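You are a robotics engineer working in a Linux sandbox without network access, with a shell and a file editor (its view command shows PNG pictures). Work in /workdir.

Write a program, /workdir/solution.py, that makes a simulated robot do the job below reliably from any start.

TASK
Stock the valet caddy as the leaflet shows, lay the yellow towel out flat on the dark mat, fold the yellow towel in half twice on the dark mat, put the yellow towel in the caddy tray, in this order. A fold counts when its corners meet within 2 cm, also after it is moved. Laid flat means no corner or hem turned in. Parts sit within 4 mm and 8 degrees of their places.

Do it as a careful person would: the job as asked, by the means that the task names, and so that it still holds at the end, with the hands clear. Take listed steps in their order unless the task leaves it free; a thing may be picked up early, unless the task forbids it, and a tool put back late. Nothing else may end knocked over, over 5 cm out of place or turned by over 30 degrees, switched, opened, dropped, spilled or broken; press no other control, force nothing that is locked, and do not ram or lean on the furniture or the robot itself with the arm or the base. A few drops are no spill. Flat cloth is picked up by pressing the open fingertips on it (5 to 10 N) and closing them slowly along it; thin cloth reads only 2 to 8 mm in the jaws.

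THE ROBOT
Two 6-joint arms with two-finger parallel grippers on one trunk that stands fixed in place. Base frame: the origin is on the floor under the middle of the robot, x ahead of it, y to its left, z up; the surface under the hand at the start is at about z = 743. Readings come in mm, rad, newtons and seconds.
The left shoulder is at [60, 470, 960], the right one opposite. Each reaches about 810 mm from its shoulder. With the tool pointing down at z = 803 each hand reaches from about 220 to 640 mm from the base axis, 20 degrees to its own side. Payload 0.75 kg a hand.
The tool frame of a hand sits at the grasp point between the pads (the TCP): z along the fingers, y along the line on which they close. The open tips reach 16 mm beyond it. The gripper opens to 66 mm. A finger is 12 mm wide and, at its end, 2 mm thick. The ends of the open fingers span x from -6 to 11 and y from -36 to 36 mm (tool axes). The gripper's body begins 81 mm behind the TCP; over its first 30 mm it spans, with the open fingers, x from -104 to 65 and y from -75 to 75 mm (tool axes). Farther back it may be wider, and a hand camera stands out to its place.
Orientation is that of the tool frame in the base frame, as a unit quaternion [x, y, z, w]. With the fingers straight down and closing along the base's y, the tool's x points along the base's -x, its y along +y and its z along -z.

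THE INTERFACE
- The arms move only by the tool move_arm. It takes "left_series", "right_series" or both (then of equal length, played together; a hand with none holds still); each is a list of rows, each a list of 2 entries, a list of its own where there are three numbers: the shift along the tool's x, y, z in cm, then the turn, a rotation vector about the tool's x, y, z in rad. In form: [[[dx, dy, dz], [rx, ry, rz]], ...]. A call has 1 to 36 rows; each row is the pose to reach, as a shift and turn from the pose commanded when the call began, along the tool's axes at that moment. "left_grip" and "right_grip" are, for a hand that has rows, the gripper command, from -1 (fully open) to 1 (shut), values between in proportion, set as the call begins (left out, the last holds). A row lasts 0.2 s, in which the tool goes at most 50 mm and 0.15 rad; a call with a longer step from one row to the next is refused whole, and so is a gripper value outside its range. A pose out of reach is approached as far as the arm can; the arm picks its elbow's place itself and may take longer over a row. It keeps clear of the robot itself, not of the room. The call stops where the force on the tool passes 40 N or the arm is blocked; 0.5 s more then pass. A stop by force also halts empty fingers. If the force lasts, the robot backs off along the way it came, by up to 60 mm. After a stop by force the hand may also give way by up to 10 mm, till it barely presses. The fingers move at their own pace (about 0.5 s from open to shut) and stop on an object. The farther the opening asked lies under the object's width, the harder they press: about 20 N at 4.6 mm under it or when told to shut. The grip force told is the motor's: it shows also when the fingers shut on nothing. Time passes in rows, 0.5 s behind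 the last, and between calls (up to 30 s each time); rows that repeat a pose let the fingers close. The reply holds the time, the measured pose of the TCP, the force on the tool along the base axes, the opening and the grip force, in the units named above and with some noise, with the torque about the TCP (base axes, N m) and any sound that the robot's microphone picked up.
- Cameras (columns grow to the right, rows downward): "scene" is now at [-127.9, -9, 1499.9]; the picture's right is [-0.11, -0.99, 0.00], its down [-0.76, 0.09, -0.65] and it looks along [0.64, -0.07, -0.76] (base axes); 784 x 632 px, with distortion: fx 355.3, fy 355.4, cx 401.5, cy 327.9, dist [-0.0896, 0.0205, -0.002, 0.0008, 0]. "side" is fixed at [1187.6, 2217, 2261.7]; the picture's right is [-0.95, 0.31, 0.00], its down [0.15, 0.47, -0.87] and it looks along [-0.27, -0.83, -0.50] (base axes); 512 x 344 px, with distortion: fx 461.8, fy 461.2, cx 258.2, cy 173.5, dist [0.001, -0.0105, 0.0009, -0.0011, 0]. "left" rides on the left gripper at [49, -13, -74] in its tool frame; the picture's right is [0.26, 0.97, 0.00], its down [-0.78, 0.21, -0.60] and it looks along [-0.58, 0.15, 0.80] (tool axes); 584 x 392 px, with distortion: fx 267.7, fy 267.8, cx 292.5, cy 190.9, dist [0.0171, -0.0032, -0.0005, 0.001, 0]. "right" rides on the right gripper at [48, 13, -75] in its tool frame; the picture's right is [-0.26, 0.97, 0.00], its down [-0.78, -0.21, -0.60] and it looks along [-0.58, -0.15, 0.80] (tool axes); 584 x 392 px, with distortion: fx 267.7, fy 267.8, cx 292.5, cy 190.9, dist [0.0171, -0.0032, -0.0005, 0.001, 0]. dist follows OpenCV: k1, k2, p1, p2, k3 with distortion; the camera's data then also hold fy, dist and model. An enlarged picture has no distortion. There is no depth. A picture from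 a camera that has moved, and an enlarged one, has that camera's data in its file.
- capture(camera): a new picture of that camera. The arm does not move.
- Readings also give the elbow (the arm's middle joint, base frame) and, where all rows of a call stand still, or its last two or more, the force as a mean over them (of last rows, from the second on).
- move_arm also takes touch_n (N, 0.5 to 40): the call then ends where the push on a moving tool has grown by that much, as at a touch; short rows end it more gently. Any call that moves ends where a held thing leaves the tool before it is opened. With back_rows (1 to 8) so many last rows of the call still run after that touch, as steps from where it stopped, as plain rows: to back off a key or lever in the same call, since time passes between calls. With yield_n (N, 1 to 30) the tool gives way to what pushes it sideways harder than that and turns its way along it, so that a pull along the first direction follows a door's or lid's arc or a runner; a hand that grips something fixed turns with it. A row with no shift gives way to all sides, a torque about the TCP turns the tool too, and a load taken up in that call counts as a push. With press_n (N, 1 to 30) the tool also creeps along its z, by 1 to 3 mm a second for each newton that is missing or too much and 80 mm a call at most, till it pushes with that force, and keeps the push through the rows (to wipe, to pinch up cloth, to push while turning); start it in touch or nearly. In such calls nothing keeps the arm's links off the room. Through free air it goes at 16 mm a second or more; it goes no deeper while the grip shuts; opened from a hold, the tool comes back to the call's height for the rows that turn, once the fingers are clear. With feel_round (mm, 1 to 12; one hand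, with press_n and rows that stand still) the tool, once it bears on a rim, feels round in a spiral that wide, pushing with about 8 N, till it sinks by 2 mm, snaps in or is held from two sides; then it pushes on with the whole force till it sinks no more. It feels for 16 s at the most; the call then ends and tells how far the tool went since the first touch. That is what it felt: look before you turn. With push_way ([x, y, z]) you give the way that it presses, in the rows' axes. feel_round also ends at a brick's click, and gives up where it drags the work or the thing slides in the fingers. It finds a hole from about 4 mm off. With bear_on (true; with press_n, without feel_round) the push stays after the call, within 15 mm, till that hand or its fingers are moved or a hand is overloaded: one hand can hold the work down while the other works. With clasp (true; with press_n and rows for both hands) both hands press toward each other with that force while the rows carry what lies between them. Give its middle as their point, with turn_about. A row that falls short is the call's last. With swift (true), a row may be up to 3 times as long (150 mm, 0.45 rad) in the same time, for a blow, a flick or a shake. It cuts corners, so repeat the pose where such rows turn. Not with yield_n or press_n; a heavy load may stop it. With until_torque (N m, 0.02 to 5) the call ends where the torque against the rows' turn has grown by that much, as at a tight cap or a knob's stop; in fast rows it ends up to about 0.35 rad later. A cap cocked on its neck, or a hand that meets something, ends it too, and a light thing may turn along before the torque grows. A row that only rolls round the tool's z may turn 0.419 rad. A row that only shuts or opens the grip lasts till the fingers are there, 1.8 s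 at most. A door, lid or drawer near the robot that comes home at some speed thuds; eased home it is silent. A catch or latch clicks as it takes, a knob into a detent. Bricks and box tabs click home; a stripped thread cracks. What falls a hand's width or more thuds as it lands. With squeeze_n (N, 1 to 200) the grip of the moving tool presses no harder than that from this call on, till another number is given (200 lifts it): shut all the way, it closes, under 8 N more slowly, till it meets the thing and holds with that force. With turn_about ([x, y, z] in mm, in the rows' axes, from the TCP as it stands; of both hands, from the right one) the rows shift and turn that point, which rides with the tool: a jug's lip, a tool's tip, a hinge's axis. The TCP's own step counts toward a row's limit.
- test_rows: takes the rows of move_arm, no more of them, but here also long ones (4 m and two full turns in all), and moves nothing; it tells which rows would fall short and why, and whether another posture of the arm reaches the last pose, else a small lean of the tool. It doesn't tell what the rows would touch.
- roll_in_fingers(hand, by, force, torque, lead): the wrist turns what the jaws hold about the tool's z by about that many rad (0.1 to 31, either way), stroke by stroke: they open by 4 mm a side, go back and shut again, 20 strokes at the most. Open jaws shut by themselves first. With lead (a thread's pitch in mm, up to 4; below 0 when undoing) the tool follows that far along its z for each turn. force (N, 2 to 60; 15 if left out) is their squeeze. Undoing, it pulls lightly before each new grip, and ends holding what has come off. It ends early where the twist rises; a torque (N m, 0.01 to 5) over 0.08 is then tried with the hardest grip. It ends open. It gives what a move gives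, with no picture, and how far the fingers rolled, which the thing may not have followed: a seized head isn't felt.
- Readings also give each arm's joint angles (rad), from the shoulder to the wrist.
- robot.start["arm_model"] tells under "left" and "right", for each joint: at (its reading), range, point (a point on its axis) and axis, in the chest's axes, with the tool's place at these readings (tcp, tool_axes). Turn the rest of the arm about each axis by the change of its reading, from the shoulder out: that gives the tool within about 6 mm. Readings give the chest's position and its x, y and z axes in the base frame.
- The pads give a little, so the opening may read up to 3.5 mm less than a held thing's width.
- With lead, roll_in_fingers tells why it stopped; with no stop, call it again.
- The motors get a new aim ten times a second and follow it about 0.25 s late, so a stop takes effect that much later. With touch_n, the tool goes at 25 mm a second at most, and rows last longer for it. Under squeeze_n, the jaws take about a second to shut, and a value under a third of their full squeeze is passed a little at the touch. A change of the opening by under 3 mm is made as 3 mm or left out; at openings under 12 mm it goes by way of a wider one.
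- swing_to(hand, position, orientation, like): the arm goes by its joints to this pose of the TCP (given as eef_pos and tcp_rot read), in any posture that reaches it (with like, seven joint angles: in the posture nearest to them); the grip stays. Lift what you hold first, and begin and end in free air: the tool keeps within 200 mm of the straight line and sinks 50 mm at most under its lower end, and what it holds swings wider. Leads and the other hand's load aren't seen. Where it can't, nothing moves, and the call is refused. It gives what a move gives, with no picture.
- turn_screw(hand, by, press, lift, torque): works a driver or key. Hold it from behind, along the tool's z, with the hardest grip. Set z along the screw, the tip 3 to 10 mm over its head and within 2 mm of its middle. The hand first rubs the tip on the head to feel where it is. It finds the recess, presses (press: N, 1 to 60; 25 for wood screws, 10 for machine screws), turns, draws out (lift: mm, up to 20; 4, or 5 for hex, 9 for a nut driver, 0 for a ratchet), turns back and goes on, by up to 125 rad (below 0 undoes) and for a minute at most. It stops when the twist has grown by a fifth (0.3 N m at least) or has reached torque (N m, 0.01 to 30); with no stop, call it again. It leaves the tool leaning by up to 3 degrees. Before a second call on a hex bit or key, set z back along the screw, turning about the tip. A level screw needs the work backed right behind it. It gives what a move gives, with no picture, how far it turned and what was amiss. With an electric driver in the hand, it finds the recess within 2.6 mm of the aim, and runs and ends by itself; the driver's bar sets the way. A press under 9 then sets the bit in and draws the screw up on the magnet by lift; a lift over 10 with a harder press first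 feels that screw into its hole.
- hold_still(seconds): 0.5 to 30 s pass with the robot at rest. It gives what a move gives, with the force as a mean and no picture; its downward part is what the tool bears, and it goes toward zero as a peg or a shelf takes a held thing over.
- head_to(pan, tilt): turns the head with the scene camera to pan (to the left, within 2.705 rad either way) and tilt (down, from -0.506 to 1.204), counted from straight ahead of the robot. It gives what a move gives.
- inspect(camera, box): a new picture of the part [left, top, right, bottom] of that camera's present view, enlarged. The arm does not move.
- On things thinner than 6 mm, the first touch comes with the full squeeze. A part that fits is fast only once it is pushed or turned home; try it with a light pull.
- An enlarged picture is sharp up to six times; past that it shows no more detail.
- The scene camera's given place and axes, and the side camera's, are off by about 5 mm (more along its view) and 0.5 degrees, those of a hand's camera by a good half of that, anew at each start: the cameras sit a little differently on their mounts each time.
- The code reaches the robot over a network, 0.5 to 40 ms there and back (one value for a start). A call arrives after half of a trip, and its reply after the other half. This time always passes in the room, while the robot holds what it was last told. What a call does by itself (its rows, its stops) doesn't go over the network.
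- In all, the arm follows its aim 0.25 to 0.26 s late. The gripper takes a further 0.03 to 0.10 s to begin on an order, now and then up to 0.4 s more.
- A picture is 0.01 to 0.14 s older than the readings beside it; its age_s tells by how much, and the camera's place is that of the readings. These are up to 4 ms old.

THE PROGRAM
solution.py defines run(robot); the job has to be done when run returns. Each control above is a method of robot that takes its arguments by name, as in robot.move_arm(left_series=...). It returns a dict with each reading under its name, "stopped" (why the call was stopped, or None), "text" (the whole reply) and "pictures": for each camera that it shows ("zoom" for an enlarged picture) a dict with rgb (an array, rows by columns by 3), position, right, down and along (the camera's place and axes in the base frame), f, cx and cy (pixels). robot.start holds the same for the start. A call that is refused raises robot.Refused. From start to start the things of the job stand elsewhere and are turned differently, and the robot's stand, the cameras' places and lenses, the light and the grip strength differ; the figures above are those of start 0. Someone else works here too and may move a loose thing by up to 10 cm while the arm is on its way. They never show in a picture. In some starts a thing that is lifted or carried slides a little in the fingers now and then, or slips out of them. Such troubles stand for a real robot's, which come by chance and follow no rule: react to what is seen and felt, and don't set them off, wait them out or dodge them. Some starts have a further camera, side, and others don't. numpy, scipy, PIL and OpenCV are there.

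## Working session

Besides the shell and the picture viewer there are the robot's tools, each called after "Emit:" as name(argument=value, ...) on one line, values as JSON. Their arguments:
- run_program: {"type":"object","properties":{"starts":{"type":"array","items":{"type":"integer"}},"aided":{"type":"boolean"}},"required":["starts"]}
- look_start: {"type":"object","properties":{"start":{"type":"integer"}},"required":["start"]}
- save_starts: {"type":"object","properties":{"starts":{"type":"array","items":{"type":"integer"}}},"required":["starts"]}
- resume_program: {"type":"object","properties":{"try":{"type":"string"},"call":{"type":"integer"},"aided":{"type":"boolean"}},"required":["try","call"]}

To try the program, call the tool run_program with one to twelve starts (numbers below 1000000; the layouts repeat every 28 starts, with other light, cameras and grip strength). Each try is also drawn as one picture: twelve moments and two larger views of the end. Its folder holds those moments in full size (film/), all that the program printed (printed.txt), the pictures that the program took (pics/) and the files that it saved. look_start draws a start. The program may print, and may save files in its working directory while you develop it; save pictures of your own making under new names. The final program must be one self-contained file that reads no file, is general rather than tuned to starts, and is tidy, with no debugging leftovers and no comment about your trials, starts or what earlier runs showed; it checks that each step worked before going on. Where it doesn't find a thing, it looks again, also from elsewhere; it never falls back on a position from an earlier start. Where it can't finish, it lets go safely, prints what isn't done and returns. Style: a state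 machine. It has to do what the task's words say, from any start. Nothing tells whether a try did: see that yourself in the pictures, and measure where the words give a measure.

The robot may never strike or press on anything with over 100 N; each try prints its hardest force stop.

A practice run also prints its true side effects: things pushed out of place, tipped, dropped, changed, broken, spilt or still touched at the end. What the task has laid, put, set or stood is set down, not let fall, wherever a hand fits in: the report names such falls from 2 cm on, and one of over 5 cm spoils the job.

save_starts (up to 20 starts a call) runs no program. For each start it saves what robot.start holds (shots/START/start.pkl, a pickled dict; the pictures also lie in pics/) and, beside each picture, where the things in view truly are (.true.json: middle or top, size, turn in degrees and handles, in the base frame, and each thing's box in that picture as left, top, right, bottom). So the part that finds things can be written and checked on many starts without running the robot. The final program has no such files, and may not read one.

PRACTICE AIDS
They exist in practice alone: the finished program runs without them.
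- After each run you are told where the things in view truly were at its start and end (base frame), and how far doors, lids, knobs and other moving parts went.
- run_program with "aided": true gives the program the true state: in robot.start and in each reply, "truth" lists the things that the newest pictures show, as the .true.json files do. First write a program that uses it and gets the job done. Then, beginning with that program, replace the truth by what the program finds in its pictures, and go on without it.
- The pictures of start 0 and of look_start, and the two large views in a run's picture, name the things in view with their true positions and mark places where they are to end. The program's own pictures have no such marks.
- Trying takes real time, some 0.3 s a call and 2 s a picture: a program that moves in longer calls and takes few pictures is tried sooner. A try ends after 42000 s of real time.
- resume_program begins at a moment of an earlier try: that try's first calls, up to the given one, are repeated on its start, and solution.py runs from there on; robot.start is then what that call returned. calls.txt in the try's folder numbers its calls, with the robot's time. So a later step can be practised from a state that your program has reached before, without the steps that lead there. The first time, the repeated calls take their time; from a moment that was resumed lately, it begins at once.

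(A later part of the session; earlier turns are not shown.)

```bash
cd /workdir; cat exp/full.py; cat dev/hooks.py; cat dev/b.sh dev/x.sh dev/r.sh; cat exp/x.py; cat exp/x7.py; diff src_113/70_cloth.py src/70_cloth.py; diff src_113/90_towel_job.py src/90_towel_job.py
```

```text
LAY={0: (0, [484, -532], 0.47), 1: (0, [439, -522], 0.7), 2: (0, [498, -536], -0.02), 3: (0, [388, -419], -1.68), 4: (0, [420, -564], -0.82), 5: (0, [531, -583], -0.54), 6: (0, [467, -399], -1.2), 7: (0, [491, -479], -1.45), 8: (0, [418, -484], 0.28), 9: (0, [474, -373], -0.98), 10: (0, [502, -479], -2.95), 11: (0, [420, -424], 0.03), 12: (0, [402, -473], -0.68), 13: (0, [350, -482], 0.1), 14: (0, [414, -460], -1.27), 15: (0, [440, -464], 1.19), 16: (0, [397, -395], 0.12), 17: (0, [453, -480], -1.75), 18: (0, [405, -509], 0.28), 19: (0, [394, -407], 1.54), 20: (0, [442, -457], -1.68), 21: (0, [417, -451], -1.52), 22: (0, [368, -381], 1.68), 23: (0, [476, -385], 0.35), 24: (0, [471, -518], -1.26), 25: (0, [513, -365], -0.21), 26: (0, [473, -358], 2.88), 27: (0, [501, -549], 0.45)}
ORDER=[0, 1, 3, 4, 6, 9, 10, 13, 16, 19, 22, 24]
def VARIANT(job): return {v: i for i, v in enumerate(ORDER)}[LAYOUT(job)] + getattr(job, 'cycle', 0)
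def LAYOUT(job): return min(ORDER, key=lambda n: length(job.caddy.origin - LAY[n][1]) + 100 * abs(wrap(job.caddy.yaw - LAY[n][2])))
BUDGET = 3500
def layers(job, tag):
    d = job.before[:, :2] - job.before[:, :2].mean(0)
    return towel(tag)[[int((d @ w).argmax()) for w in ([-1,-1],[1,-1],[1,1],[-1,1])]]
def match(job):
    rig = job.rig; L = layers(job, 'x'); style = VARIANT(job) // 3 % 2
    def pull(t, s, d, tag):
        p = L[t, :2] - [40 * s, 35]
        if style: d = d * [0, 1]; p = p - [0, 75 * (d[1] < 0)]
        arm = min(rig.arms, key=lambda a: length(p - a.shoulder[:2])); rig.rest(rig.other(arm))
        trace('VARIANT match', style, 'far' if s > 0 else 'near', 'uv', np.array([d[1], s * d[0]])); drag(rig, arm, p, d, MAT_Z + 2 * LAYER); return layers(job, tag)
    with suppress(Trouble):
        n = 0
        for _ in range(3):
            for b, t, s in ((0, 1, 1), (3, 2, -1)):
                d = (L[b] - L[t])[:2]
                if 5 < (abs(d[1]) if style else length(d)) < 40 and n < 5: L = pull(t, s, d + 3 * unit(d), 'matched'); n += 1
    job.seek_towel()
def rehearse(job):
    rig = job.rig; arm = rig.right; hems = [((FAR_LEFT, NEAR_LEFT), 36., 'left'), (FAR_HEM, 36., 'far'), (NEAR_HEM, 48., 'near')]
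    k = VARIANT(job) % 4
    hem, grasp, name = hems[k % 2]; trace('VARIANT rehearse', name)
    if name == 'left': rig.rest(arm); arm = rig.left
    corners, inward = job.towel.hem(*hem); held = np.mean(corners, 0) + (FRINGE + grasp) * inward
    place = scoop_place(arm, held, inward, MAT_Z, 4, arm.azimuth(held), grasp=grasp)
    if place:
        held = scoop(rig, arm, place, inward, grasp); trace('FOLD held', fold_dist(towel('held3')), arm.width, place.tilt)
        if has_cloth(arm):
            drop, tilts = SIDE / 2 - grasp, {arm: place.tilt}
            lead(rig, {arm: [at(held + 20 * inward, MAT_Z + 0.5 * drop), at(held + 0.6 * drop * inward, MAT_Z + drop), at(held + 0.6 * drop * inward, MAT_Z + drop + 60)]}, tilts=tilts, speed=90)
            track = skimming(held + 10 * inward, -inward, drop); track[-1, 2] += 4
            lead(rig, {arm: track[:1]}, tilts=tilts, pause=3); towel('hang4')
            lead(rig, {arm: track[1:]}, tilts=tilts, speed=70); towel('down')
        let_lie(rig, {arm: -inward}); job.seek_towel(); trace('FRAME', job.towel.box()[0].yaw); towel('again'); rig.rest(rig.left)
    hem, grasp, name = hems[(1, 0, 2, 2)[k]]; globals().update(STACK_HEM=hem, STACK_GRASP=grasp); trace('VARIANT stow', name)
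def tidy(job):
    rig = job.rig; L = layers(job, 'x')
    for tag in ('pulled1', 'pulled2'):
        d = (L[:3].mean(0) - L[3])[:2]; m = L[:, :2].mean(0)
        if not 7 < length(d) < 45: return
        trace('VARIANT tidy', d); drag(rig, rig.right, L[3, :2] + 45 * unit(job.towel.middle - m), unit(d) * min(length(d), 15), TRAY_Z + 4 * LAYER); L = layers(job, tag)
def examine(job,arm,tag,feel=True):
    rig=job.rig; c=np.array(refresh_truth()['yellow towel']['own_corners'])
    try:
        if tag=='strip':
            q=job.towel.quad(); rig.rest(rig.right)
            for n in (0,1):
                outs=[unit(q[n]-q[n-s]) for s in (1,3)]; way=unit(LEFTWARD+(.3 if n==0 else -.5)*AHEAD)
                with suppress(Trouble):
                    v=peer(rig,arm,q[n],way,.55); refresh_truth(); keep('peer',v,p=q[n],outward=way,outs=outs,slant=.55,stage=tag)
            return
        if fold_dist(c).max()>70: return
        q=job.towel.quad(); n=length(q-c[:,:2].mean(0)).argmin(); outs=[unit(q[n]-q[n-s]) for s in (1,3)]; out=unit(sum(outs))
        rig.rest(rig.other(arm))
        for way,slant in ((out,0.),(out,.6),(unit(3*outs[0]+outs[1]),.7),(unit(outs[0]+3*outs[1]),.7))[:2]:
            with suppress(Trouble):
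                v=peer(rig,arm,q[n],way,slant); refresh_truth(); keep('peer',v,p=q[n],outward=way,outs=outs,slant=slant,stage=tag)
    except Trouble as t: trace('no examine',t)
def run_job(job, state):
    job.cycle = 0
    while True:
        try:
            if state is State.DONE: job.cycle += 1; state = State.FIND_TOWEL
            if _time.time() - Dev.cur.t0 > BUDGET - {State.DRAW_OUT:600,State.SPREAD:1100,State.FOLD_ONCE:100,State.FOLD_AGAIN:400}.get(state,0) and state.value < State.STOW.value: return
            trace('==', state.name)
            if job.caddy: save_job(job)
            if state is State.DRAW_OUT:
                ph, op = ((90, 44.), (90, 34.), (45, 38.))[VARIANT(job) % 3]; globals().update(PINCH_WAY=heading(math.radians(ph)), PINCH_OPENING=op); trace('VARIANT pinch', ph, op)
            was, state = state, getattr(job, state.name.lower())()
            if was is State.OPEN_OUT:
                job.find_towel(); o = job.towel
                state = State.FOLD_ONCE if abs(o.box()[0].yaw) < .3 and o.measures(WHOLE, 35, 15, 35) else State.DRAW_OUT
                job.cycle += state is State.DRAW_OUT
        except Exception as trouble:
            trace('TROUBLE' if isinstance(trouble, Trouble) else 'CRASH', trouble if isinstance(trouble, Trouble) else _tb.format_exc()[-700:].replace('\n', ' '))
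            job.failures[state] += 1
            if sum(job.failures.values()) > 12: return
            try: job.let_go()
            except Trouble as t: trace('TROUBLE letting go', t); job.rig.stay(job.rig.arms, 3, opening=40.)
            if state.value >= State.FOLD_ONCE.value: job.cycle += 1
            if state.value >= State.FIND_TOWEL.value or job.failures[State.FIND_PARTS] >= 2:
                state = State.FIND_TOWEL; job.feet = {}
            elif state in (State.HAND_OVER, State.SEAT_PART, State.CHECK_STOCK):
                state = State.FIND_CADDY
def main(robot): run_job(Job(robot),State.CALIBRATE)
run=guarded(main)
# ---- development hooks
import pickle as _pickle, time as _time, os as _os, traceback as _tb
class Dev:
    cur=None; first=0
    def __init__(s,robot):
        s._r=robot; s.start=robot.start; s.Refused=robot.Refused; s.n=0; s.t=robot.start.get('time',0); s.t0=_time.time()
        s.f=open('log.txt','w'); s.T={}; s.calls=open('calls.pkl','wb'); Dev.cur=s; s._note('start',{},robot.start); s.k=0; s.pics=[]
        _os.makedirs('dbg',exist_ok=True)
    def _note(s,name,kw,r):
        for t in r.get('truth') or []: s.T[t['name']]=t
        s.t=r.get('time',s.t)
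        _pickle.dump((s.n,name,kw,{k:v for k,v in r.items() if k!='pictures'}),s.calls); s.calls.flush()
    def __getattr__(s,name):
        def call(**kw):
            s.n+=1; r=getattr(s._r,name)(**kw); s._note(name,kw,r)
            extra=[l for l in r['text'].split('\n') if any(w in l for w in ('stopped','reach','sound','heard','left the','slip','thud','click')) and 'as much as was asked' not in l]
            if extra and name!='test_rows': trace('   !',name,' | '.join(extra)[:260])
            return r
        return call
def _fmt(a):
    if isinstance(a,np.ndarray): return str(np.round(a.astype(float),1 if np.abs(a).max(initial=0)>5 else 2).tolist()).replace(' ','')
    if isinstance(a,(float,np.floating)): return '%.2f'%a
    if isinstance(a,(list,tuple)): return '['+','.join(_fmt(x) for x in a)+']'
    return str(a)
def trace(*a):
    s=Dev.cur; print(f'[{s.n+Dev.first} {s.t:.0f}s {_time.time()-s.t0:.0f}r]',*[_fmt(x) for x in a],file=s.f,flush=True)
def keep(tag,obj=None,**kw):
    """saves views (as png + pickle) or other objects"""
    s=Dev.cur; s.k+=1; base=f'dbg/{s.k:03d}_{tag}'
    def pack(o):
        if isinstance(o,View):
            d=dict(o.__dict__); d['rgb']=cv2.imencode('.png',o.rgb)[1]; d['free']=cv2.imencode('.png',o.free.astype(np.uint8))[1]
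            return ('View',{k:v for k,v in d.items() if k in('rgb','free','origin','axes','lens','distortion','size','joints','eye')})
        if isinstance(o,(Frame,Place)): return (type(o).__name__,dict(o.__dict__))
        if isinstance(o,Arm): return o.name
        if isinstance(o,(list,tuple)): return [pack(x) for x in o]
        if isinstance(o,dict): return {pack(k):pack(x) for k,x in o.items()}
        return o
    _pickle.dump(dict(obj=pack(obj),truth=dict(s.T),n=s.n,**pack(kw)),open(base+'.pkl','wb'))
def refresh_truth():
    s=Dev.cur; s.capture(camera='scene'); return s.T
def snap(tag,c,h):
    """scene zoom for my own eyes"""
    s=Dev.cur; v=View(s.start['pictures']['scene']) if 'scene' in s.start['pictures'] else getattr(s,'_sv',None) if '_sv' in s.__dict__ else None
    if v is None: v=s._sv=View(s.capture(camera='scene')['pictures']['scene'])
    P=np.array([[c[0]+a*h[0],c[1]+b*h[1],c[2]+e*h[2]] for a in (-1,1) for b in (-1,1) for e in (-1,1)])
    uv=v.project(P); lo=np.maximum(uv.min(0),0); hi=np.minimum(uv.max(0),[783,631])
    z=View(s.inspect(camera='scene',box=[int(lo[0]),int(lo[1]),int(hi[0]),int(hi[1])])['pictures']['zoom']); keep(tag,z); return z
def guarded(fn):
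    def run(robot):
        d=Dev(robot)
        try: fn(d)
        except Exception: trace('CRASH',_tb.format_exc()[-900:]); print('CRASH',_tb.format_exc()[-200:])
        trace('end')
    return run
def report(part):
    if not Dev.cur.T: return
    T=refresh_truth(); t=T['valet caddy']; F=Frame(np.array(t['centre'][:2]),math.radians(t['yaw']))
    trace('RESULT',part.colour,F.local(T[part.name]['centre']),T[part.name]['centre'][2],T[part.name]['tilt'],t['centre'])
def towel(tag=''):
    T=refresh_truth(); t=T['yellow towel']; c=np.array(t['own_corners'])
    trace('TOWEL',tag,c,'open',t['lies_open'],'top',t['top_z'],{k:v for k,v in t.items() if k not in('name','centre','corners','top_z','own_corners','lies_open','box')})
    return c
def save_job(job,name='job'):
    rig=job.rig
    d=dict(start={k:v for k,v in Dev.cur.start.items() if k!='pictures'},arms=[dict(offsets=a.offsets,mount=a.mount,lag=a.lag,gains=a.gains) for a in rig.arms],
           mat=(job.mat.origin,job.mat.yaw),caddy=(job.caddy.origin,job.caddy.yaw) if job.caddy else None,n=Dev.cur.n,first=Dev.first)
    _pickle.dump(d,open(name+'.pkl','wb')); trace('SAVED',name)
def scene(mat,tag,z=800.,h=(260,330,80)): return snap(tag,at(mat.origin+[0,40],z),h)
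def jaws(rig,arm,tag='jaws'):
    if not Dev.jaws: return
    u,w=(292+(35 if arm.name=='left' else -35)*0,150)
    z=rig._true_view(arm,Dev.cur.inspect(camera=arm.name,box=[u-110,w-100,u+110,w+120])['pictures']['zoom']); keep(tag,z)
Dev.jaws=True
def fold_dist(c):
    d=length(c[:,None]-c[None]); return np.round(d[np.triu_indices(4,1)])
def closeup(rig,arm,p,tag='close',half=45):
    try:
        pl=arm.viewpoints(p,260,HOVER_Z-20)[0]; rig.travel(arm,pl,height=HOVER_Z,opening=FULL_OPENING,pause=2)
    except (Trouble,IndexError) as t: trace('no closeup',t); return
    v=rig.look(arm); P=np.array(p)+half*np.array([[1,1,0],[1,-1,0],[-1,1,0],[-1,-1,0],[0,0,.6]]); keep(tag,rig.enlarge(arm,v,P),p=p)
#!/bin/bash
# b.sh exp1 exp2 ... : concatenates experiments and builds
cd /workdir; rm -f /tmp/exp.py; for f in "$@"; do cat exp/$f.py >> /tmp/exp.py; done; python3 dev/build.py /tmp/exp.py
#!/bin/bash
# x.sh RUN CALL exp : builds a resumed experiment
cd /workdir/dev; python3 mkres.py $1:$2; cd ..; dev/b.sh res x $3; date
#!/bin/bash
cd /workdir; date +%T; dev/l.sh "${1:-TOWEL|ERR|FOLD}|CRASH|Trouble|Error" | sed 's/\.00\?\b//g' | cut -d' ' -f3- | cut -c1-170; cd dev; python3 vk.py ${2:-p} 4
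def begin(robot):
    job=resumed(robot,Job); T=refresh_truth()
    job.layout={p:job.caddy.local(T[p.name]['centre']) for p in PARTS}; job.seated=list(PARTS)
    for a in job.rig.arms: a.obstacles=job.standing()
    job.left_at=np.array(T['yellow towel']['centre'][:2]); job.towel=True; job.cycle=0; Dev.jaws=False
    return job,job.rig,*job.rig.arms
def VARIANT(job): return 0
def top_view(job,tag='end',h=180):
    job.rig.go({a:a.within_reach(Place(at([300,330*a.side],950.),a.place.yaw)) for a in job.rig.arms})
    c=towel(tag); trace('FOLD',fold_dist(c)); T=Dev.cur.T['yellow towel']; snap('p',at(np.array(T['centre']),750.),(h,h,10))
def examine(*a): pass
Job.shot=lambda j: snap('p',at(j.left_at,760.),(190,190,20))
Job.knob=lambda j,name,layers=0: layers==0
def main(robot):
    job,rig,L,R=begin(robot); job.seek_towel(); Dev.jaws=True
    job.spread(); trace('ERR',job.find_towel()); job.shot()
    job.turn_back(); trace('ERR',job.find_towel()); job.shot()
    job.fold_once()
run=guarded(main)
5c5,6
< FLAP = 16.0             # the cloth that a pinch leaves beyond its outer fingertip
---
> PINCH_WAY = heading(math.pi / 2)    # a corner pinch closes this way: inward, and along the hem that will be held
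> FLAP = 17.0             # the cloth that it leaves beyond its outer fingertip
8c9
< END_GRASP = 34.0        # so much of the folded towel
---
> END_GRASP = 29.0        # so much of the folded towel
26c27
<     for square in sorted(yaws, key=lambda other: abs(other - yaw)):
---
>     for square in sorted(yaws, key=lambda other: abs(wrap(other - yaw))):
44,48d44
< def beside_corner(point, inward, along_hem):
<     """The middle of a pinch near a corner, which has both fingertips on the cloth."""
<     return point + (FLAP + PINCH_OPENING / 2) * inward + HEM_INSET * along_hem
< 
< 
93c89
<     return 0.9 < arm.width < 24
---
>     return 0.9 < arm.width < 20
121c117
< def scoop_place(arm, held, inward, level, layers, yaw, tilt=0.0, grasp=HEM_GRASP):
---
> def scoop_place(arm, held, inward, level, layers, yaw, tilt=0.0, grasp=HEM_GRASP, more_dip=0.0):
125c121
<                        dip=DIPS[layers])
---
>                        dip=DIPS[layers] + more_dip)
128c124
< def scoop(rig, arm, place, inward, layers, grasp=HEM_GRASP):
---
> def scoop(rig, arm, place, inward, grasp=HEM_GRASP):
136,137d131
<     if not has_cloth(arm):
<         raise Trouble("the fingers did not catch the towel's edge")
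144a139,152
> def drag(rig, arm, point, shift, level):
>     """Presses the fingertips on the top layer and draws it along by a shift."""
>     press_down(rig, arm, pinch_place(arm, point, across(heading(arm.azimuth(point))), level, arm.azimuth(point), stroke=shift), 0.0)
>     goal = arm.place.tip[:2] + shift
>     for lag in (4, 2, 2, 2):
>         rest = goal - arm.place.tip[:2]
>         if rest @ unit(shift) < 2:
>             break
>         rig.press({arm: rest + lag * unit(rest)}, PRESS, rows=5)
>         trace('  drag', shift, goal - arm.place.tip[:2])  # dev
>     towel('dragged'); keep('pressing', rig.look(arm), tip=arm.place.tip)  # dev
>     lift_off(rig, [arm])
> 
> 
192c200,201
<     for opening, slide in ((0.0, 18), (16.0, 9), (32.0, 9), (PINCH_OPENING + 6, 9)):
---
>     for opening in np.linspace(0, PINCH_OPENING + 6, 4):
>         slide = PINCH_OPENING / 6 + 2 if opening else 18
233c242
<     lead(rig, abreast(rig, [lifted], width, heading(way)), speed=110)
---
>     lead(rig, abreast(rig, [lifted], width, heading(way)), tilts=tilts, speed=110)
1a2
> SPREAD_SPOT = np.array([405.0, -50.0])      # and here they reach along its middle, one behind the other
4a6
> STACK_HEM = (FAR_RIGHT, NEAR_RIGHT)
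22,29c24,31
<     def free_near(self, spot, size=SIDE):
<         """The point nearest to a spot at which a hand fits between a square of cloth and the stocked caddy."""
<         return np.array([spot[0], max([spot[1]] + [foot[1] + size / 2 + 126 for _, foot in self.standing()])])
< 
<     def on_mat_near(self, spot, size=SIDE):
<         """The like, for a square that is to lie wholly on the mat."""
<         play = MAT_HALF - size / 2 - [9, 14]
<         return np.clip(self.free_near(spot, size), self.mat.origin - play, self.mat.origin + play)
---
>     def free_near(self, spot, room=SIDE / 2 + 92):
>         """The point nearest to a spot that leaves some room between itself and the stocked caddy."""
>         return np.array([spot[0], max([spot[1]] + [foot[1] + room for _, foot in self.standing()])])
> 
>     def on_mat_near(self, spot):
>         """The like, for the middle of the towel when it is to lie wholly on the mat."""
>         play = MAT_HALF - SIDE / 2 - [9, 12]
>         return np.clip(self.free_near(spot), self.mat.origin - play, self.mat.origin + play)
52c54
<                 and outline.quad()[:, 0].min() > DECK_X + 76):
---
>                 and outline.quad()[:, 0].min() > DECK_X + 58):
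61,62c63,66
<         middle = beside_corner(corner, inward, along)
<         return pinch_place(arm, middle, inward, self.level_at(middle) + 1.5, laid_yaw - turn, stroke=slide)
---
>         way = unit(PINCH_WAY @ [inward, along])
>         middle = corner + FLAP * (inward + along) + PINCH_OPENING / 2 * way
>         place = pinch_place(arm, middle, way, self.level_at(middle) + 1.5, laid_yaw - turn, stroke=slide)
>         return place if place and abs(wrap(place.yaw + turn - laid_yaw)) < 1.2 else None
72c76
<             pinches = ((self.corner_pinch(left, corner.point, inward, along, turn, -0.7 * math.pi, slide), slide) for slide in slides)
---
>             pinches = ((self.corner_pinch(left, corner.point, inward, along, turn, math.pi / 4 - bearing(PINCH_WAY), slide), slide) for slide in slides)
146c150
<         corners = [corner for corner in outline.corners() if 0.72 < length(corner.point - held) / SIDE < 1.06]
---
>         corners = [corner for corner in outline.corners() if 0.66 < length(corner.point - held) / SIDE < 1.02]
153,155c157
<         place, laid_yaw = self.corner_pinch(right, corner.point, inward, along, turn, math.pi / 2), left.place.yaw + math.pi / 4
<         if length(corner.point - held) < 270:
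<             lead(rig, {left: [left.place.tip + 10 * UP]}, tilts={left: 0.5}, speed=10)
---
>         place = self.corner_pinch(right, corner.point, inward, along, turn, bearing(PINCH_WAY) - math.pi / 2)
158c160
<         self.turns = {left: laid_yaw, right: place.yaw + turn}
---
>         self.turns = {left: left.place.yaw + math.pi / 4, right: place.yaw + turn}
163,165c165,168
<         rig, middle = self.rig, self.on_mat_near(EASY_REACH)
<         track = laying(middle - (SIDE / 2 - 54) * AHEAD, -AHEAD, SIDE - 60, 60.0, 22.0)
<         top, width = track[0, 2], min(span(rig), SIDE - 2 * HEM_INSET - 20)
---
>         rig, middle = self.rig, self.on_mat_near(SPREAD_SPOT)
>         depth, inset = FLAP - FRINGE + PINCH_OPENING * PINCH_WAY
>         track = laying(middle - (SIDE / 2 - depth) * AHEAD, -AHEAD, SIDE - depth - 3, 60.0, 22.0)
>         top, width = track[0, 2], min(span(rig), SIDE - 2 * inset - 5)
170c173
<         width = stretch(rig, SIDE - HEM_INSET)
---
>         width = stretch(rig, SIDE - 2 * inset + 26)
173,174c176,177
<         towel('laid2'); trace('span', span(rig), width)  # dev
<         unpinch(rig, {arm: -AHEAD + 0.2 * arm.side * LEFTWARD for arm in rig.arms})
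---
>         towel('laid2'); trace('span', span(rig), width); jaws(rig, rig.left); jaws(rig, rig.right)  # dev
>         unpinch(rig, {arm: PINCH_WAY * [-1, arm.side] - 0.15 * AHEAD for arm in rig.arms})
189c192,194
<             scoop(rig, arm, place, sweep, layers)
---
>             scoop(rig, arm, place, sweep)
>             if not has_cloth(arm):
>                 raise Trouble("the fingers did not catch the towel's hem")
217,218c222
<         return {arm: pinch_place(arm, middle, way, self.level_at(middle) + 1.5, -math.pi / 2)
<                 for arm, middle in zip(self.rig.arms, middles)}
---
>         return {arm: pinch_place(arm, middle, way, CLOTH_Z, -math.pi / 2) for arm, middle in zip(self.rig.arms, middles)}
229c233
<         down with its ends near and far."""
---
>         down with its ends near and far and its open side to the left."""
236c240
<         c = towel('before'); trace('ERR true', np.mean(middles, 0) - c[:, :2].mean(0), corners.mean(0) - c[:, :2].mean(0))  # dev
---
>         c = towel('before'); self.before = c; trace('ERR true', np.mean(middles, 0) - c[:, :2].mean(0), corners.mean(0) - c[:, :2].mean(0), middles)  # dev
238c242
<         end = self.free_near([max(DECK_X + 100, self.mat.origin[0] - MAT_HALF[0]) + SIDE / 2, -105], 2 * HEM_GRASP)
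---
>         end = self.free_near([max(DECK_X + 100, self.mat.origin[0] - MAT_HALF[0] + 32) + SIDE / 2, -105], 152.0)
242c246
<         towel('hung'); trace('ERR end', end)  # dev
---
>         towel('hung'); trace('ERR end', end, rig.left.place.tip, rig.right.place.tip); jaws(rig, rig.left); jaws(rig, rig.right)  # dev
243a248
>         towel('fold1')  # dev
246,247c251,252
<         even = self.seek_towel().measures(np.tile([WHOLE, HALF], 2), 25, 25, 25)
<         trace('FOLD turned', fold_dist(towel('turned'))); examine(self, rig.left, 'strip')  # dev
---
>         even = self.seek_towel().measures(np.tile([WHOLE, HALF], 2), 35, 25, 35)
>         trace('FOLD turned', fold_dist(towel('turned'))); even and match(self)  # dev
255c260
<         rig, places, offsets = self.rig, {}, {}
---
>         rig, (left, right), offsets = self.rig, self.rig.arms, {}
257,264c262,273
<         END_GRASP, INSET = ((28., -22), (33., -36), (28., -36))[VARIANT(self) % 3]; trace('VARIANT grasp', END_GRASP, INSET)  # dev
<         for arm, corner, inset, tilt in zip(rig.arms, corners, (INSET, 18), (0.0, ASIDE)):
<             held = corner + (FRINGE + END_GRASP) * inward + inset * across(inward)
<             places[arm] = scoop_place(arm, held, inward, self.level_at(held), 2, math.pi / 2, tilt, END_GRASP)
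<         hover(rig, places, SCOOP_OPENING)
<         for (arm, place), corner in zip(places.items(), corners):
<             for deeper in (0, 5, 10):
<                 held = scoop(rig, arm, place.shifted(at(deeper / 2 * inward, 0.0)), inward, 2, END_GRASP + deeper)
---
>         corners = dict(zip(rig.arms, corners))
> 
>         def place(arm, attempt=0):
>             inset, tilt, more_dip = (-24, 0.0, 0.0) if arm is left else (20, ASIDE, 0.05)
>             grasp = END_GRASP + 4 * attempt
>             held = corners[arm] + (FRINGE + grasp) * inward + inset * across(inward)
>             return scoop_place(arm, held, inward, MAT_Z, 2, math.pi / 2, tilt, grasp, more_dip + 0.03 * attempt)
> 
>         hover(rig, {arm: place(arm) for arm in rig.arms}, SCOOP_OPENING)
>         for arm, least in ((left, 2.3), (right, 1.2)):
>             for attempt in range(3):
>                 held = scoop(rig, arm, place(arm, attempt), inward, END_GRASP + 4 * attempt)
266c275
<                 if arm is rig.right or arm.width > 2.45:
---
>                 if has_cloth(arm) and arm.width > least:
268c277,279
<             offsets[arm] = Frame(corner, bearing(inward)).local(held)
---
>             if not has_cloth(arm):
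>                 raise Trouble("the fingers did not catch the towel's end")
>             offsets[arm] = Frame(corners[arm], bearing(inward)).local(held)
305c316
<         trace('FRAME', self.towel.box()[0].yaw); trace('FOLD rough', fold_dist(towel('rough'))); examine(self, self.rig.left, 'rough', False)  # dev
---
>         trace('FRAME', self.towel.box()[0].yaw); trace('FOLD rough', fold_dist(towel('rough')))  # dev
319c330
<     def stowings(self, packet, held, yaw):
---
>     def stowings(self, packet, held, grip):
326,327c337,339
<             last = Place(at(end, TRAY_Z + TIP + 14), arm.azimuth(end) + wrap(yaw + laid.yaw - packet.yaw - arm.azimuth(end)))
<             if (arm.reaches(last, last.shifted(at(25 * way, 30.0))) and abs(last.yaw - arm.azimuth(end)) < 2.4
---
>             yaw = arm.azimuth(end) + wrap(grip.yaw + laid.yaw - packet.yaw - arm.azimuth(end))
>             last = Place(np.zeros(3), yaw, grip.tilt * heading(yaw)).with_tip(at(end, TRAY_Z + 14))
>             if (arm.reaches(last, last.shifted(at(25 * way, 30.0))) and abs(yaw - arm.azimuth(end)) < 2.4
329c341
<                 trace('LAID', laid.yaw, quarters)  # dev
---
>                 trace('LAID', laid.yaw - packet.yaw + self.towel.box()[0].yaw, quarters)  # dev
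335a348
>         rehearse(self)  # dev
337c350
<         corners, inward = self.towel.hem(FAR_RIGHT, NEAR_RIGHT)
---
>         corners, inward = self.towel.hem(*STACK_HEM)
340,341c353,354
<         place = scoop_place(arm, held, inward, MAT_Z, 4, packet.yaw, grasp=STACK_GRASP)
<         last, way = next(self.stowings(packet, held, place.yaw) if place else iter(()), (None, None))
---
>         place = scoop_place(arm, held, inward, MAT_Z, 4, arm.azimuth(held), grasp=STACK_GRASP)
>         last, way = next(self.stowings(packet, held, place) if place else iter(()), (None, None))
344,347c357,362
<         held = scoop(rig, arm, place, inward, 4, STACK_GRASP)
<         trace('FOLD held', fold_dist(towel('held3')), arm.width)  # dev
<         drop = SIDE / 2 - STACK_GRASP
<         track = over_rim(last.point[:2], way, drop)
---
>         held = scoop(rig, arm, place, inward, STACK_GRASP)
>         if not has_cloth(arm):
>             raise Trouble("the fingers did not catch the folded towel")
>         trace('FOLD held', fold_dist(towel('held3')), arm.width, place.tilt)  # dev
>         drop, tilts = SIDE / 2 - STACK_GRASP, {arm: place.tilt}
>         track = over_rim(last.tip[:2], way, drop)
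351,354c366,369
<                          at(held + 0.6 * drop * inward, high)]}, speed=90)
<         lead(rig, {arm: [at(track[0], high)]}, {arm: last.yaw}, speed=100)
<         lead(rig, {arm: track[:1]}, pause=3)
<         lead(rig, {arm: track[1:]}, speed=70)
---
>                          at(held + 0.6 * drop * inward, high)]}, tilts=tilts, speed=90)
>         lead(rig, {arm: [at(track[0], high)]}, {arm: last.yaw}, tilts, speed=100)
>         lead(rig, {arm: track[:1]}, tilts=tilts, pause=3)
>         lead(rig, {arm: track[1:]}, tilts=tilts, speed=70)
362c377
<         c = towel('tray'); trace('TRAY', self.caddy.local(self.towel.middle) - TRAY_MIDDLE, fold_dist(c)); examine(self, rig.right, 'tray')  # dev
---
>         c = towel('tray'); trace('TRAY', self.caddy.local(self.towel.middle) - TRAY_MIDDLE, fold_dist(c)); examine(self, rig.right, 'tray'); tidy(self)  # dev
```

```bash
cd /workdir; python3 dev/sq.py 113 | cut -c1-420; cat dev/uv.py; python3 dev/uv.py 114 | cut -c1-130 | head -120
```

```text
283 D O 493:94 S 534:95 T 570:92 S 610:91 S 650:98 T 688:89 S 726:91 D !towel stands out D O 876:78 D O 972:90 S 1009:92 S 1047:96 T !the towel's edge 1079:96 S 1117:93 T 1158:97 S 1195:84 4592r
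285 D O 452:90 S 490:96 T !the towel's edge 521:95 S 561:98 T !the towel's edge 587:97 S 628:94 T 666:98 F1 F2 !the towel's edge !hands would meet !hands would meet !hands would meet !hands would meet !hands would meet !hands would meet !hands would meet !hands would meet !hands would meet !hands would meet !hands would meet !hands would meet !hands would meet !hands would meet !hands would meet !hands would meet !ha
287 D O 449:98 F1 F2 !the towel's edge D O D O 710:78 D O 799:93 S 839:96 T !the towel's edge 858:94 S 898:97 T !the towel's edge 924:98 S !the towel's edge 957:97 S 997:98 T 1039:87 4029r
288 D O 459:93 S 499:94 S 537:93 S 577:96 T 618:98 S 658:97 T 698:98 F1 F2 ST C D D O D O 1076:92 S 1116:92 S 1156:95 T !the towel's edge 1179:95 S 1219:94 T 1263:92 S 1303:95 4970r
291 D O 448:91 S 486:92 S 524:99 T !the towel's edge 546:98 S 586:96 T !the towel's edge 619:94 S 659:98 T 704:96 D O 792:94 S 832:94 T 875:96 S 913:99 T !the towel's edge 945:99 F1 !is not even D O 1083:97 S 1121:94 T !the towel's edge 1157:95 S 1195:99 T !the towel's edge 1217:97 F1 F2 ST C 5061r
292 D O 446:100 F1 F2 !the towel's edge D !532. -31. 1188.] D !by a corner D O 652:84 S 692:96 T 730:100 F1 F2 ST C D D !catch the towel D O 1091:92 S 1131:93 S 1171:99 T !the towel's edge 1195:99 S 1235:93 4920r
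294 D O 459:98 F1 F2 ST C D D !it was laid D O 778:87 S 814:87 S 854:96 T 895:97 S 933:94 S 973:96 T 1014:91 D O 1101:98 S 1141:94 T !the towel's edge 1163:94 S 1203:98 T !the towel's edge 1225:99 S 1263:92 S 1303:96 T 1346:97 F1 !is not even 5241r
298 D O 438:99 F1 F2 ST C D D !towel stands out D O 780:94 S 818:96 T 855:98 F1 F2 !to be seen D O 1024:96 S 1062:95 T 1107:92 S 1148:91 S 1188:98 T 1230:98 F1 F2 !the towel's edge !hands would meet !hands would meet !hands would meet !hands would meet !hands would meet !hands would meet !hands would meet !hands would meet !hands would meet !hands would meet !hands would meet !hands would meet !hands would meet !hand
299 D O 445:97 S 483:95 T 523:89 S 561:89 S 601:95 T 640:91 S 678:93 D O 769:94 S 807:94 T 848:96 S 887:92 S 927:95 T !the towel's edge 949:95 S 987:94 D O 1079:92 S 1119:91 S 1157:93 T !the towel's edge 1189:95 S 1229:92 S 1267:93 4986r
300 D O 450:95 S 490:94 T !the towel's edge 510:94 S 550:94 T !the towel's edge 576:94 S 616:94 T 652:98 F1 F2 !the towel's edge D !by a corner D O 850:92 S 890:93 T !the towel's edge 921:96 S 961:95 T !the towel's edge 981:96 S 1021:96 T 1056:98 S 1096:90 D O 1186:96 S 1226:93 T !the towel's edge 1258:94 S 1298:97 T 1334:96 4990r
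302 D O 453:87 S !hands would meet 466:87 S !hands would meet 481:87 S 521:89 S 561:98 T 599:98 F1 F2 !the towel's edge D !towel stands out D O 825:86 S 865:92 S 905:98 T 946:98 S 988:95 T !the towel's edge 1008:96 S 1048:94 T !the towel's edge 1081:94 D O 1171:90 S 1211:91 T !the towel's edge 1245:94 S 1285:94 4917r
303 D !by a corner D !out of reach D O 529:88 S 568:90 S 604:95 T 639:98 F1 F2 ST C !in the tray D D !it was laid D !by a corner D !by a corner D O 4024r
"""uv.py RUN [starts]: corner offsets per step. u toward the open long side, v toward the open end (outward positive)"""
import sys,re,glob,numpy as np,math
run=sys.argv[1]; starts=sys.argv[2:] or sorted((d.split('start')[1] for d in glob.glob(f'/workdir/runs/{run}_start*')),key=int)
f=lambda d:'(%d,%d,%d)'%tuple(np.round(d)) if len(d)==3 else '(%d,%d)'%tuple(np.round(d))
for s in starts:
    order=None; out=[]; laid=None; frame=0; st=''
    for l in open(f'/workdir/runs/{run}_start{s}/log.txt'):
        if '== ' in l: st=l.split('== ')[1].strip()
        if 'LAID' in l: laid=float(l.split()[-2])
        if 'FRAME' in l: frame=float(l.split()[-1])
        if 'TROUBLE' in l and order is not None: out.append('!'+l.split('TROUBLE')[1].strip()[:40])
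        if 'VARIANT' in l: out.append('\n   <'+l.split('VARIANT')[1].strip()+'>')
        m=re.search(r'TOWEL (\S+) (\[\[.*?\]\])',l)
        if '== FOLD_ONCE' in l:
            d=c[:,:2]-c[:,:2].mean(0); order=[int((d@w).argmax()) for w in (([-1,-1],[1,-1],[1,1],[-1,1]) if True else ([1,-1],[1,1],[-1,1],[-1,-1]))]; out.append('\n'+s+'@'+l[1:].split()[0]); laid=None; frame=0
        if '== FIND_TOWEL' in l: order=None
        if not m: continue
        c=np.array(eval(m[2])); tag=m[1]
        if order is None: continue
        L=c[order]
        if np.linalg.norm(L[0]-L[1])>100: continue
        if np.linalg.norm(L[0]-L[3])>120:
            if tag not in('rough','fold1','turned','matched','held','dragged','upset'): continue
            v=(L[0]-L[3])[:2]; v/=np.linalg.norm(v); u=np.array([-v[1],v[0]]); R=np.array([[*u,0],[*v,0],[0,0,1]])
            out.append(f'{tag} 2-1{f(R@(L[1]-L[0]))} 3-4{f(R@(L[2]-L[3])*[1,-1,1])}')
        else:
            if tag in('hang4',): continue
            a=laid if laid is not None and tag in('dragged','in','tray','pulled1','pulled2','felt_tray','tidied') else frame
            R=np.array([[-math.sin(a),math.cos(a),0],[math.cos(a),math.sin(a),0],[0,0,1]])
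            out.append(f'\n   {tag} '+' '.join(f(R@(p-L[1])) for p in L[[0,2,3]]))
    if out: print(' '.join(out).lstrip('\n'))
   <pinch 90 44.00> 
   <pinch 90 34.00> 
   <pinch 90 34.00> 
   <pinch 90 34.00> 
   <pinch 90 34.00> 
   <pinch 90 34.00> 
   <pinch 90 34.00> 
   <pinch 90 34.00> 
   <pinch 45 38.00> 
   <pinch 45 38.00> 
   <pinch 45 38.00> 
   <pinch 45 38.00>
   <pinch 90 34.00> 
   <pinch 45 38.00> 
   <pinch 45 38.00> 
   <pinch 45 38.00> 
309@847 fold1 2-1(-30,10,-10) 3-4(0,14,8) turned 2-1(-29,10,-10) 3-4(0,14,9) 
   <match 0 far uv [31.8,-12.1]> dragged 2-1(-3,-6,0) 3-4(1,15,9) matched 2-1(5,-11,-8) 3-4(0,15,9) 
   <match 0 near uv [0.0,-18.0]> dragged 2-1(5,-11,-8) 3-4(8,-4,12) matched 2-1(5,-11,-8) 3-4(9,-5,9) 
   <match 0 far uv [-6.2,13.7]> dragged 2-1(-5,8,-8) 3-4(14,2,9) matched 2-1(-6,9,-8) 3-4(15,2,9) 
   <match 0 near uv [-18.0,-2.4]> dragged 2-1(-7,9,-9) 3-4(-1,-7,11) matched 2-1(-7,10,-9) 3-4(3,-1,13) 
   <match 0 far uv [8.7,-12.5]> dragged 2-1(-2,2,1) 3-4(3,-1,13) matched 2-1(4,-10,-8) 3-4(4,-1,13) held 2-1(4,-10,-8) 3-4(4,0,19)
   placed (-6,8,6) (8,-32,33) (1,-28,15) 
   rough (-7,7,6) (12,7,17) (8,-23,21) 
   fold2 (-4,8,0) (15,13,9) (14,-11,20) 
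   <rehearse left> 
   held3 (-5,6,6) (7,6,31) (-4,-10,42) !the left hand does not reach [ 476. -161
   <pinch 45 38.00> 
   <pinch 45 38.00> 
   <pinch 45 38.00> 
   <pinch 45 38.00> 
   <pinch 90 44.00> 
   <pinch 90 34.00> 
   <pinch 90 34.00>
   <pinch 90 44.00> 
   <pinch 90 34.00> 
312@554 fold1 2-1(8,-9,0) 3-4(-6,-20,24) turned 2-1(8,-9,0) 3-4(-5,-19,22) 
   <match 1 far uv [-10.0,0.0]> dragged 2-1(-2,-6,4) 3-4(-5,-19,22) matched 2-1(-7,-3,-2) 3-4(-6,-19,23) 
   <match 1 far uv [9.8,0.0]> dragged 2-1(0,2,1) 3-4(-6,-19,23) matched 2-1(0,1,2) 3-4(-6,-19,23) held 2-1(0,1,2) 3-4(-10,-13,20) 
   placed (4,-3,0) (-11,-28,24) (0,-35,3) 
   rough (5,-3,0) (-4,6,0) (4,-8,20) 
   fold2 (5,-3,0) (-4,7,0) (5,-1,13) 
   <rehearse left> 
   held3 (-1,-7,-4) (-3,6,2) (-1,4,21) !the left hand does not reach [ 448. -178 
   <pinch 45 38.00> 
   <pinch 90 44.00> 
312@885 fold1 2-1(7,11,16) 3-4(-7,-45,2) turned 2-1(7,11,15) 3-4(-8,-45,1) 
   <match 0 far uv [-8.6,-13.5]> dragged 2-1(0,-10,9) 3-4(-8,-45,1) matched 2-1(0,-15,6) 3-4(-8,-45,1) 
   <match 0 far uv [0.0,18.0]> dragged 2-1(-1,-5,9) 3-4(-8,-45,1) matched 2-1(-1,-4,8) 3-4(-8,-45,1)
   <pinch 45 38.00> 
   <pinch 45 38.00> 
   <pinch 45 38.00> 
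   <pinch 45 38.00> 
   <pinch 90 44.00> 
   <pinch 90 44.00> 
   <pinch 90 44.00> 
   <pinch 90 34.00> 
   <pinch 90 34.00> 
   <pinch 90 34.00>
   <pinch 90 44.00> 
   <pinch 90 34.00> 
   <pinch 45 38.00> 
   <pinch 45 38.00> 
318@716 fold1 2-1(28,16,1) 3-4(11,26,-5) turned 2-1(27,16,3) 3-4(10,26,-5) 
   <match 0 far uv [-28.5,-19.7]> dragged 2-1(-7,2,17) 3-4(11,26,-5) matched 2-1(-12,2,19) 3-4(11,26,-4) 
   <match 0 near uv [-14.4,-27.7]> dragged 2-1(-11,2,19) 3-4(-11,0,1) matched 2-1(-11,2,19) 3-4(-11,4,-3) 
   <match 0 far uv [14.0,-1.3]> dragged 2-1(1,6,11) 3-4(-11,4,-3) matched 2-1(1,7,9) 3-4(-11,4,-3) 
   <match 0 near uv [13.7,-6.2]> dragged 2-1(1,7,9) 3-4(2,0,1) matched 2-1(1,7,9) 3-4(7,0,1) 
   <match 0 far uv [0.0,-10.0]> dragged 2-1(0,5,10) 3-4(8,0,1) matched 2-1(2,5,10) 3-4(8,0,1) held 2-1(2,5,10) 3-4(22,-3,-5) 
   placed (-3,4,-2) (5,-13,-8) (-13,-18,7) 
   rough (0,4,-4) (8,-2,7) (-11,-10,-2) 
   fold2 (-3,3,-1) (8,1,4) (1,-9,-2) 
   <rehearse left> 
   held3 (4,4,3) (7,2,8) (-1,-8,2) 
   down (-41,-38,11) (10,36,24) (18,20,31) 
   again (-48,-29,12) (21,27,0) (25,15,9) 
   <stow far> 
   held3 (-41,-37,9) (9,31,0) (17,21,16)
   <pinch 90 34.00> 
   <pinch 90 34.00> 
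   <pinch 45 38.00> 
   <pinch 45 38.00> 
   <pinch 45 38.00> 
   <pinch 45 38.00>
   <pinch 45 38.00> 
   <pinch 90 44.00> 
   <pinch 90 34.00> 
   <pinch 90 34.00> 
   <pinch 90 34.00> 
   <pinch 45 38.00>
   <pinch 90 44.00> 
   <pinch 90 44.00> 
   <pinch 90 44.00> 
   <pinch 90 44.00> 
   <pinch 90 44.00> 
   <pinch 90 34.00> 
   <pinch 90 34.00> 
   <pinch 45 38.00>
   <pinch 90 34.00> 
   <pinch 90 34.00> 
   <pinch 90 34.00> 
   <pinch 90 34.00> 
   <pinch 45 38.00> 
   <pinch 90 44.00> 
   <pinch 90 44.00>
   <pinch 45 38.00> 
   <pinch 45 38.00> 
332@533 fold1 2-1(57,-16,-3) 3-4(-36,1,0) turned 2-1(57,-16,-2) 3-4(-36,1,0) 
   <match 1 near uv [38.0,-0.0]> dragged 2-1(58,-16,0) 3-4(-5,1,0) matched 2-1(58,-16,0) 3-4(-5,1,0) held 2-1(58,-16,0) 3-4(-10,-1
   placed (-34,7,2) (-18,-33,15) (-9,-30,4) 
   rough (-35,10,1) (-19,1,14) (-12,-17,8) 
   fold2 (-36,11,5) (-21,11,17) (-18,-12,12) 
   <rehearse far> 
   held3 (-38,7,7) (-18,1,17) (-14,-13,6) 
   down (-35,1,0) (-10,42,17) (-10,33,10) 
   again (-38,5,1) (-8,48,10) (-7,31,6) 
   <stow near> 
   held3 (-38,5,0) (-8,48,9) (-7,30,6) 
   in (5,-10,13) (36,-6,14) (39,-28,12) 
   tray (7,-9,11) (38,-6,13) (41,-28,12) 
```

```bash
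cd /workdir; python3 dev/uv.py 113 | cut -c1-150 | head -80; cat dev/dry2.py
```

```text
285@666 turned 2-1(6,-6,5) 3-4(-1,9,15) 
   <grasp 33.00 -36> !the fingers did not catch the towel's ed
287@449 turned 2-1(10,-9,1) 3-4(-10,8,7) 
   <grasp 28.00 -22> !the fingers did not catch the towel's ed
288@698 turned 2-1(-12,-6,18) 3-4(5,15,3) 
   <grasp 33.00 -36> held 2-1(-12,-6,18) 3-4(1,13,3) 
   placed (8,9,-18) (2,-47,12) (-3,-35,12) 
   rough (-1,7,-9) (-5,16,-1) (-4,-15,1) 
   fold2 (-1,3,-7) (-7,19,-1) (0,-9,3) 
   held3 (-3,3,-6) (-5,19,-2) (1,-10,3) 
   in (9,3,-8) (-5,21,-2) (0,-6,2) 
   tray (8,2,-8) (-6,21,-3) (1,-6,2)
291@945 turned 2-1(20,10,7) 3-4(33,4,7) !the first fold is not even 
291@1217 turned 2-1(13,-6,6) 3-4(16,16,-5) 
   <grasp 33.00 -36> held 2-1(13,-6,6) 3-4(-2,11,24) 
   placed (-13,5,0) (-17,-47,31) (-22,-39,7) 
   rough (-14,5,0) (2,7,12) (-25,-42,28) 
   fold2 (-15,2,0) (2,9,9) (-13,-11,19) 
   held3 (-18,2,0) (6,9,3) (-5,-9,16) 
   in (0,-4,-3) (5,2,9) (-18,0,-2) 
   tray (0,-4,-3) (5,2,9) (-18,0,-2)
292@446 turned 2-1(13,-7,3) 3-4(0,7,5) 
   <grasp 28.00 -22> !the fingers did not catch the towel's ed 
292@730 turned 2-1(1,1,1) 3-4(2,1,8) 
   <grasp 28.00 -36> held 2-1(1,1,2) 3-4(6,-6,6) 
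   placed (-2,2,0) (-5,-12,17) (-9,-21,16) 
   rough (-1,1,-1) (-3,0,6) (-4,-8,9) 
   fold2 (-2,1,-1) (-3,7,3) (-3,3,7) 
   held3 (-2,1,-1) (-2,8,3) (-7,0,7) 
   in (8,-12,5) (-1,0,4) (-10,-5,7) 
   tray (8,-12,5) (-1,1,4) (-10,-5,7)
294@459 turned 2-1(14,10,9) 3-4(7,8,1) 
   <grasp 28.00 -22> held 2-1(14,10,8) 3-4(11,-1,1) 
   placed (-11,4,0) (0,-27,21) (-11,-32,21) 
   rough (-11,4,0) (-4,0,10) (-5,-16,11) 
   fold2 (-10,-2,0) (-2,3,5) (2,-12,7) 
   held3 (-9,-2,0) (0,3,4) (3,-13,7) 
   in (1,-8,-1) (0,0,2) (-13,-17,-6) 
   tray (1,-8,-1) (0,0,2) (-13,-16,-6) 
294@1346 turned 2-1(-1,1,14) 3-4(1,14,-1) !the first fold is not even
298@438 turned 2-1(5,0,4) 3-4(15,8,12) 
   <grasp 28.00 -22> held 2-1(5,0,4) 3-4(18,-2,13) 
   placed (-4,-1,-4) (-11,-29,24) (-29,-26,11) 
   rough (-4,-1,-4) (-8,2,0) (-24,-14,8) 
   fold2 (-4,-2,-3) (-6,6,-1) (-22,-9,7) 
   held3 (-5,-2,-4) (-6,6,-1) (-23,-9,7) 
   in (9,-16,-2) (-3,4,-1) (-30,-8,7) 
   tray (10,-16,-2) (-3,4,-1) (-29,-8,7) 
298@855 turned 2-1(1,-10,6) 3-4(1,13,21) 
   <grasp 28.00 -36> held 2-1(3,-12,6) 3-4(2,-1,23) !the towel's far end is not to be seen 
298@1230 turned 2-1(31,6,-5) 3-4(-2,10,3) 
   <grasp 33.00 -36> !the fingers did not catch the towel's ed !letting go the hands would meet
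300@652 turned 2-1(11,-2,1) 3-4(29,37,0) 
   <grasp 28.00 -36> !the fingers did not catch the towel's ed
302@599 turned 2-1(1,1,10) 3-4(-8,-1,9) 
   <grasp 28.00 -36> !the fingers did not catch the towel's ed
303@639 turned 2-1(3,-8,0) 3-4(-5,8,1) 
   <grasp 28.00 -36> held 2-1(3,-8,0) 3-4(-2,-5,13) 
   placed (-2,8,2) (-5,-11,21) (0,-25,17) 
   rough (-2,8,2) (2,0,13) (3,-20,7) 
   fold2 (-4,6,2) (3,2,6) (13,-15,0) 
   held3 (-3,6,-1) (8,2,6) (14,-15,-1) 
   in (32,-9,3) (-26,96,6) (-26,64,7) 
   tray (32,-8,2) (-25,96,6) (-27,65,6) !the towel does not lie folded in the tra
"""dry2.py [-v] [-f] layouts.. : kinematic dry run of the towel states (-f: from the flat towel on)"""
from mock import *
import lib,traceback
g=vars(lib); nop=lambda *a,**k:None
g.update(towel=lambda *a:np.zeros((4,3)),scene=nop,jaws=nop,snap=nop,closeup=nop,fold_dist=lambda *a:np.zeros(6),refresh_truth=nop,examine=nop,match=nop,tidy=nop,rehearse=nop,trace=lambda *a:print(*a) if '-v' in sys.argv else None,has_cloth=lambda *a:True)
def rect(c,w,h,a=0.): return Frame(np.array(c,float),a).world(np.array([[1,1],[-1,1],[-1,-1],[1,-1]])*[w/2,h/2])
_lead=lib.lead
def dry(n):
    var=int(os.environ.get('VAR',2)); g['VARIANT']=lambda j:var; off=np.array(eval(os.environ.get('OFF','0,0')),float)
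    ph,op=((90,44.),(90,34.),(45,38.))[var%3]; g.update(PINCH_WAY=heading(math.radians(ph)),PINCH_OPENING=op); ins=14+op*g['PINCH_WAY'][1]
    g['STACK_HEM'],g['STACK_GRASP']=[((FAR_LEFT, NEAR_LEFT), 36.), (FAR_HEM, 36.), (NEAR_HEM, 48.)][var%3]
    job=make(n); rig=job.rig; L,R=rig.arms; job.locate_caddy=lambda *a:rig.rest(R)
    te,sk=job.take_end,job.seek_towel
    def take():
        o=te(); q=job.towel.quad(); job.far=(q[0]+q[3])/2-[70,0]
        rig.polys=[rect(job.far-[80,0],160,163)]
        return o
    def seek():
        if rig.state=='FOLD_ONCE': rig.polys=[rect(job.left_at+[0,30]+off/3,320,163)]
        return sk()
    job.take_end,job.seek_towel=take,seek
    st=State.FIND_TOWEL; c=job.mat.world([110,370]); rig.polys=[c+np.array([[-160,0],[-60,-100],[80,-70],[80,70],[-60,100]])]; seq=[]
    spot=job.on_mat_near(SPREAD_SPOT); spot2=spot
    if '-f' in sys.argv: rig.polys=[rect(spot2+off,320,320)]; job.left_at=spot; job.towel=1; job.spreads=2
    try:
        while st is not State.DONE and len(seq)<34:
            rig.state=st.name; rig.taut=314-2*ins+4
            if st is State.DOUBLE: h=L.place.tip[:2]; rig.polys=[h+np.array([[0,0],[-90,-290],[0,-390],[90,-290]])]; rig.taut=330
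            if st is State.TAKE_SECOND: h=L.place.tip[:2]; rig.polys=[h+np.array([[0,0],[-185,-185],[0,-390]])]
            if st is State.OPEN_OUT: rig.polys=[rect(spot+off,320,320)]
            if st is State.SPREAD: rig.polys=[rect(job.free_near(EASY_REACH-[15,0])+off-[5,0],297,320)]
            if st is State.TURN_BACK: rig.polys=[rect(spot+off,320,320)]
            if st is State.CHECK_TRAY: rig.polys=[rect(job.caddy.world(TRAY_MIDDLE),160,160,job.caddy.yaw)]
            seq.append(st.name); st=getattr(job,st.name.lower())()
        print(n,LAYOUTS[n][0],var,'ok',len(seq),spot,round(rig.maxlean,2))
    except Exception as e:
        tb=traceback.extract_tb(sys.exc_info()[2]); print(n,LAYOUTS[n][0],var,seq[-1],repr(e)[:150],[(f.name,f.lineno) for f in tb[1:5]])
    for k,v in rig.worst.items():
        if v[0]<{'floor':12,'hands':6,'deck':5,'parts':15}[k[0]]: print('    ',k,v)
    sys.stdout.flush(); return job
if __name__=='__main__':
    for n in [int(a) for a in sys.argv[1:] if a.isdigit()]: dry(n)
```

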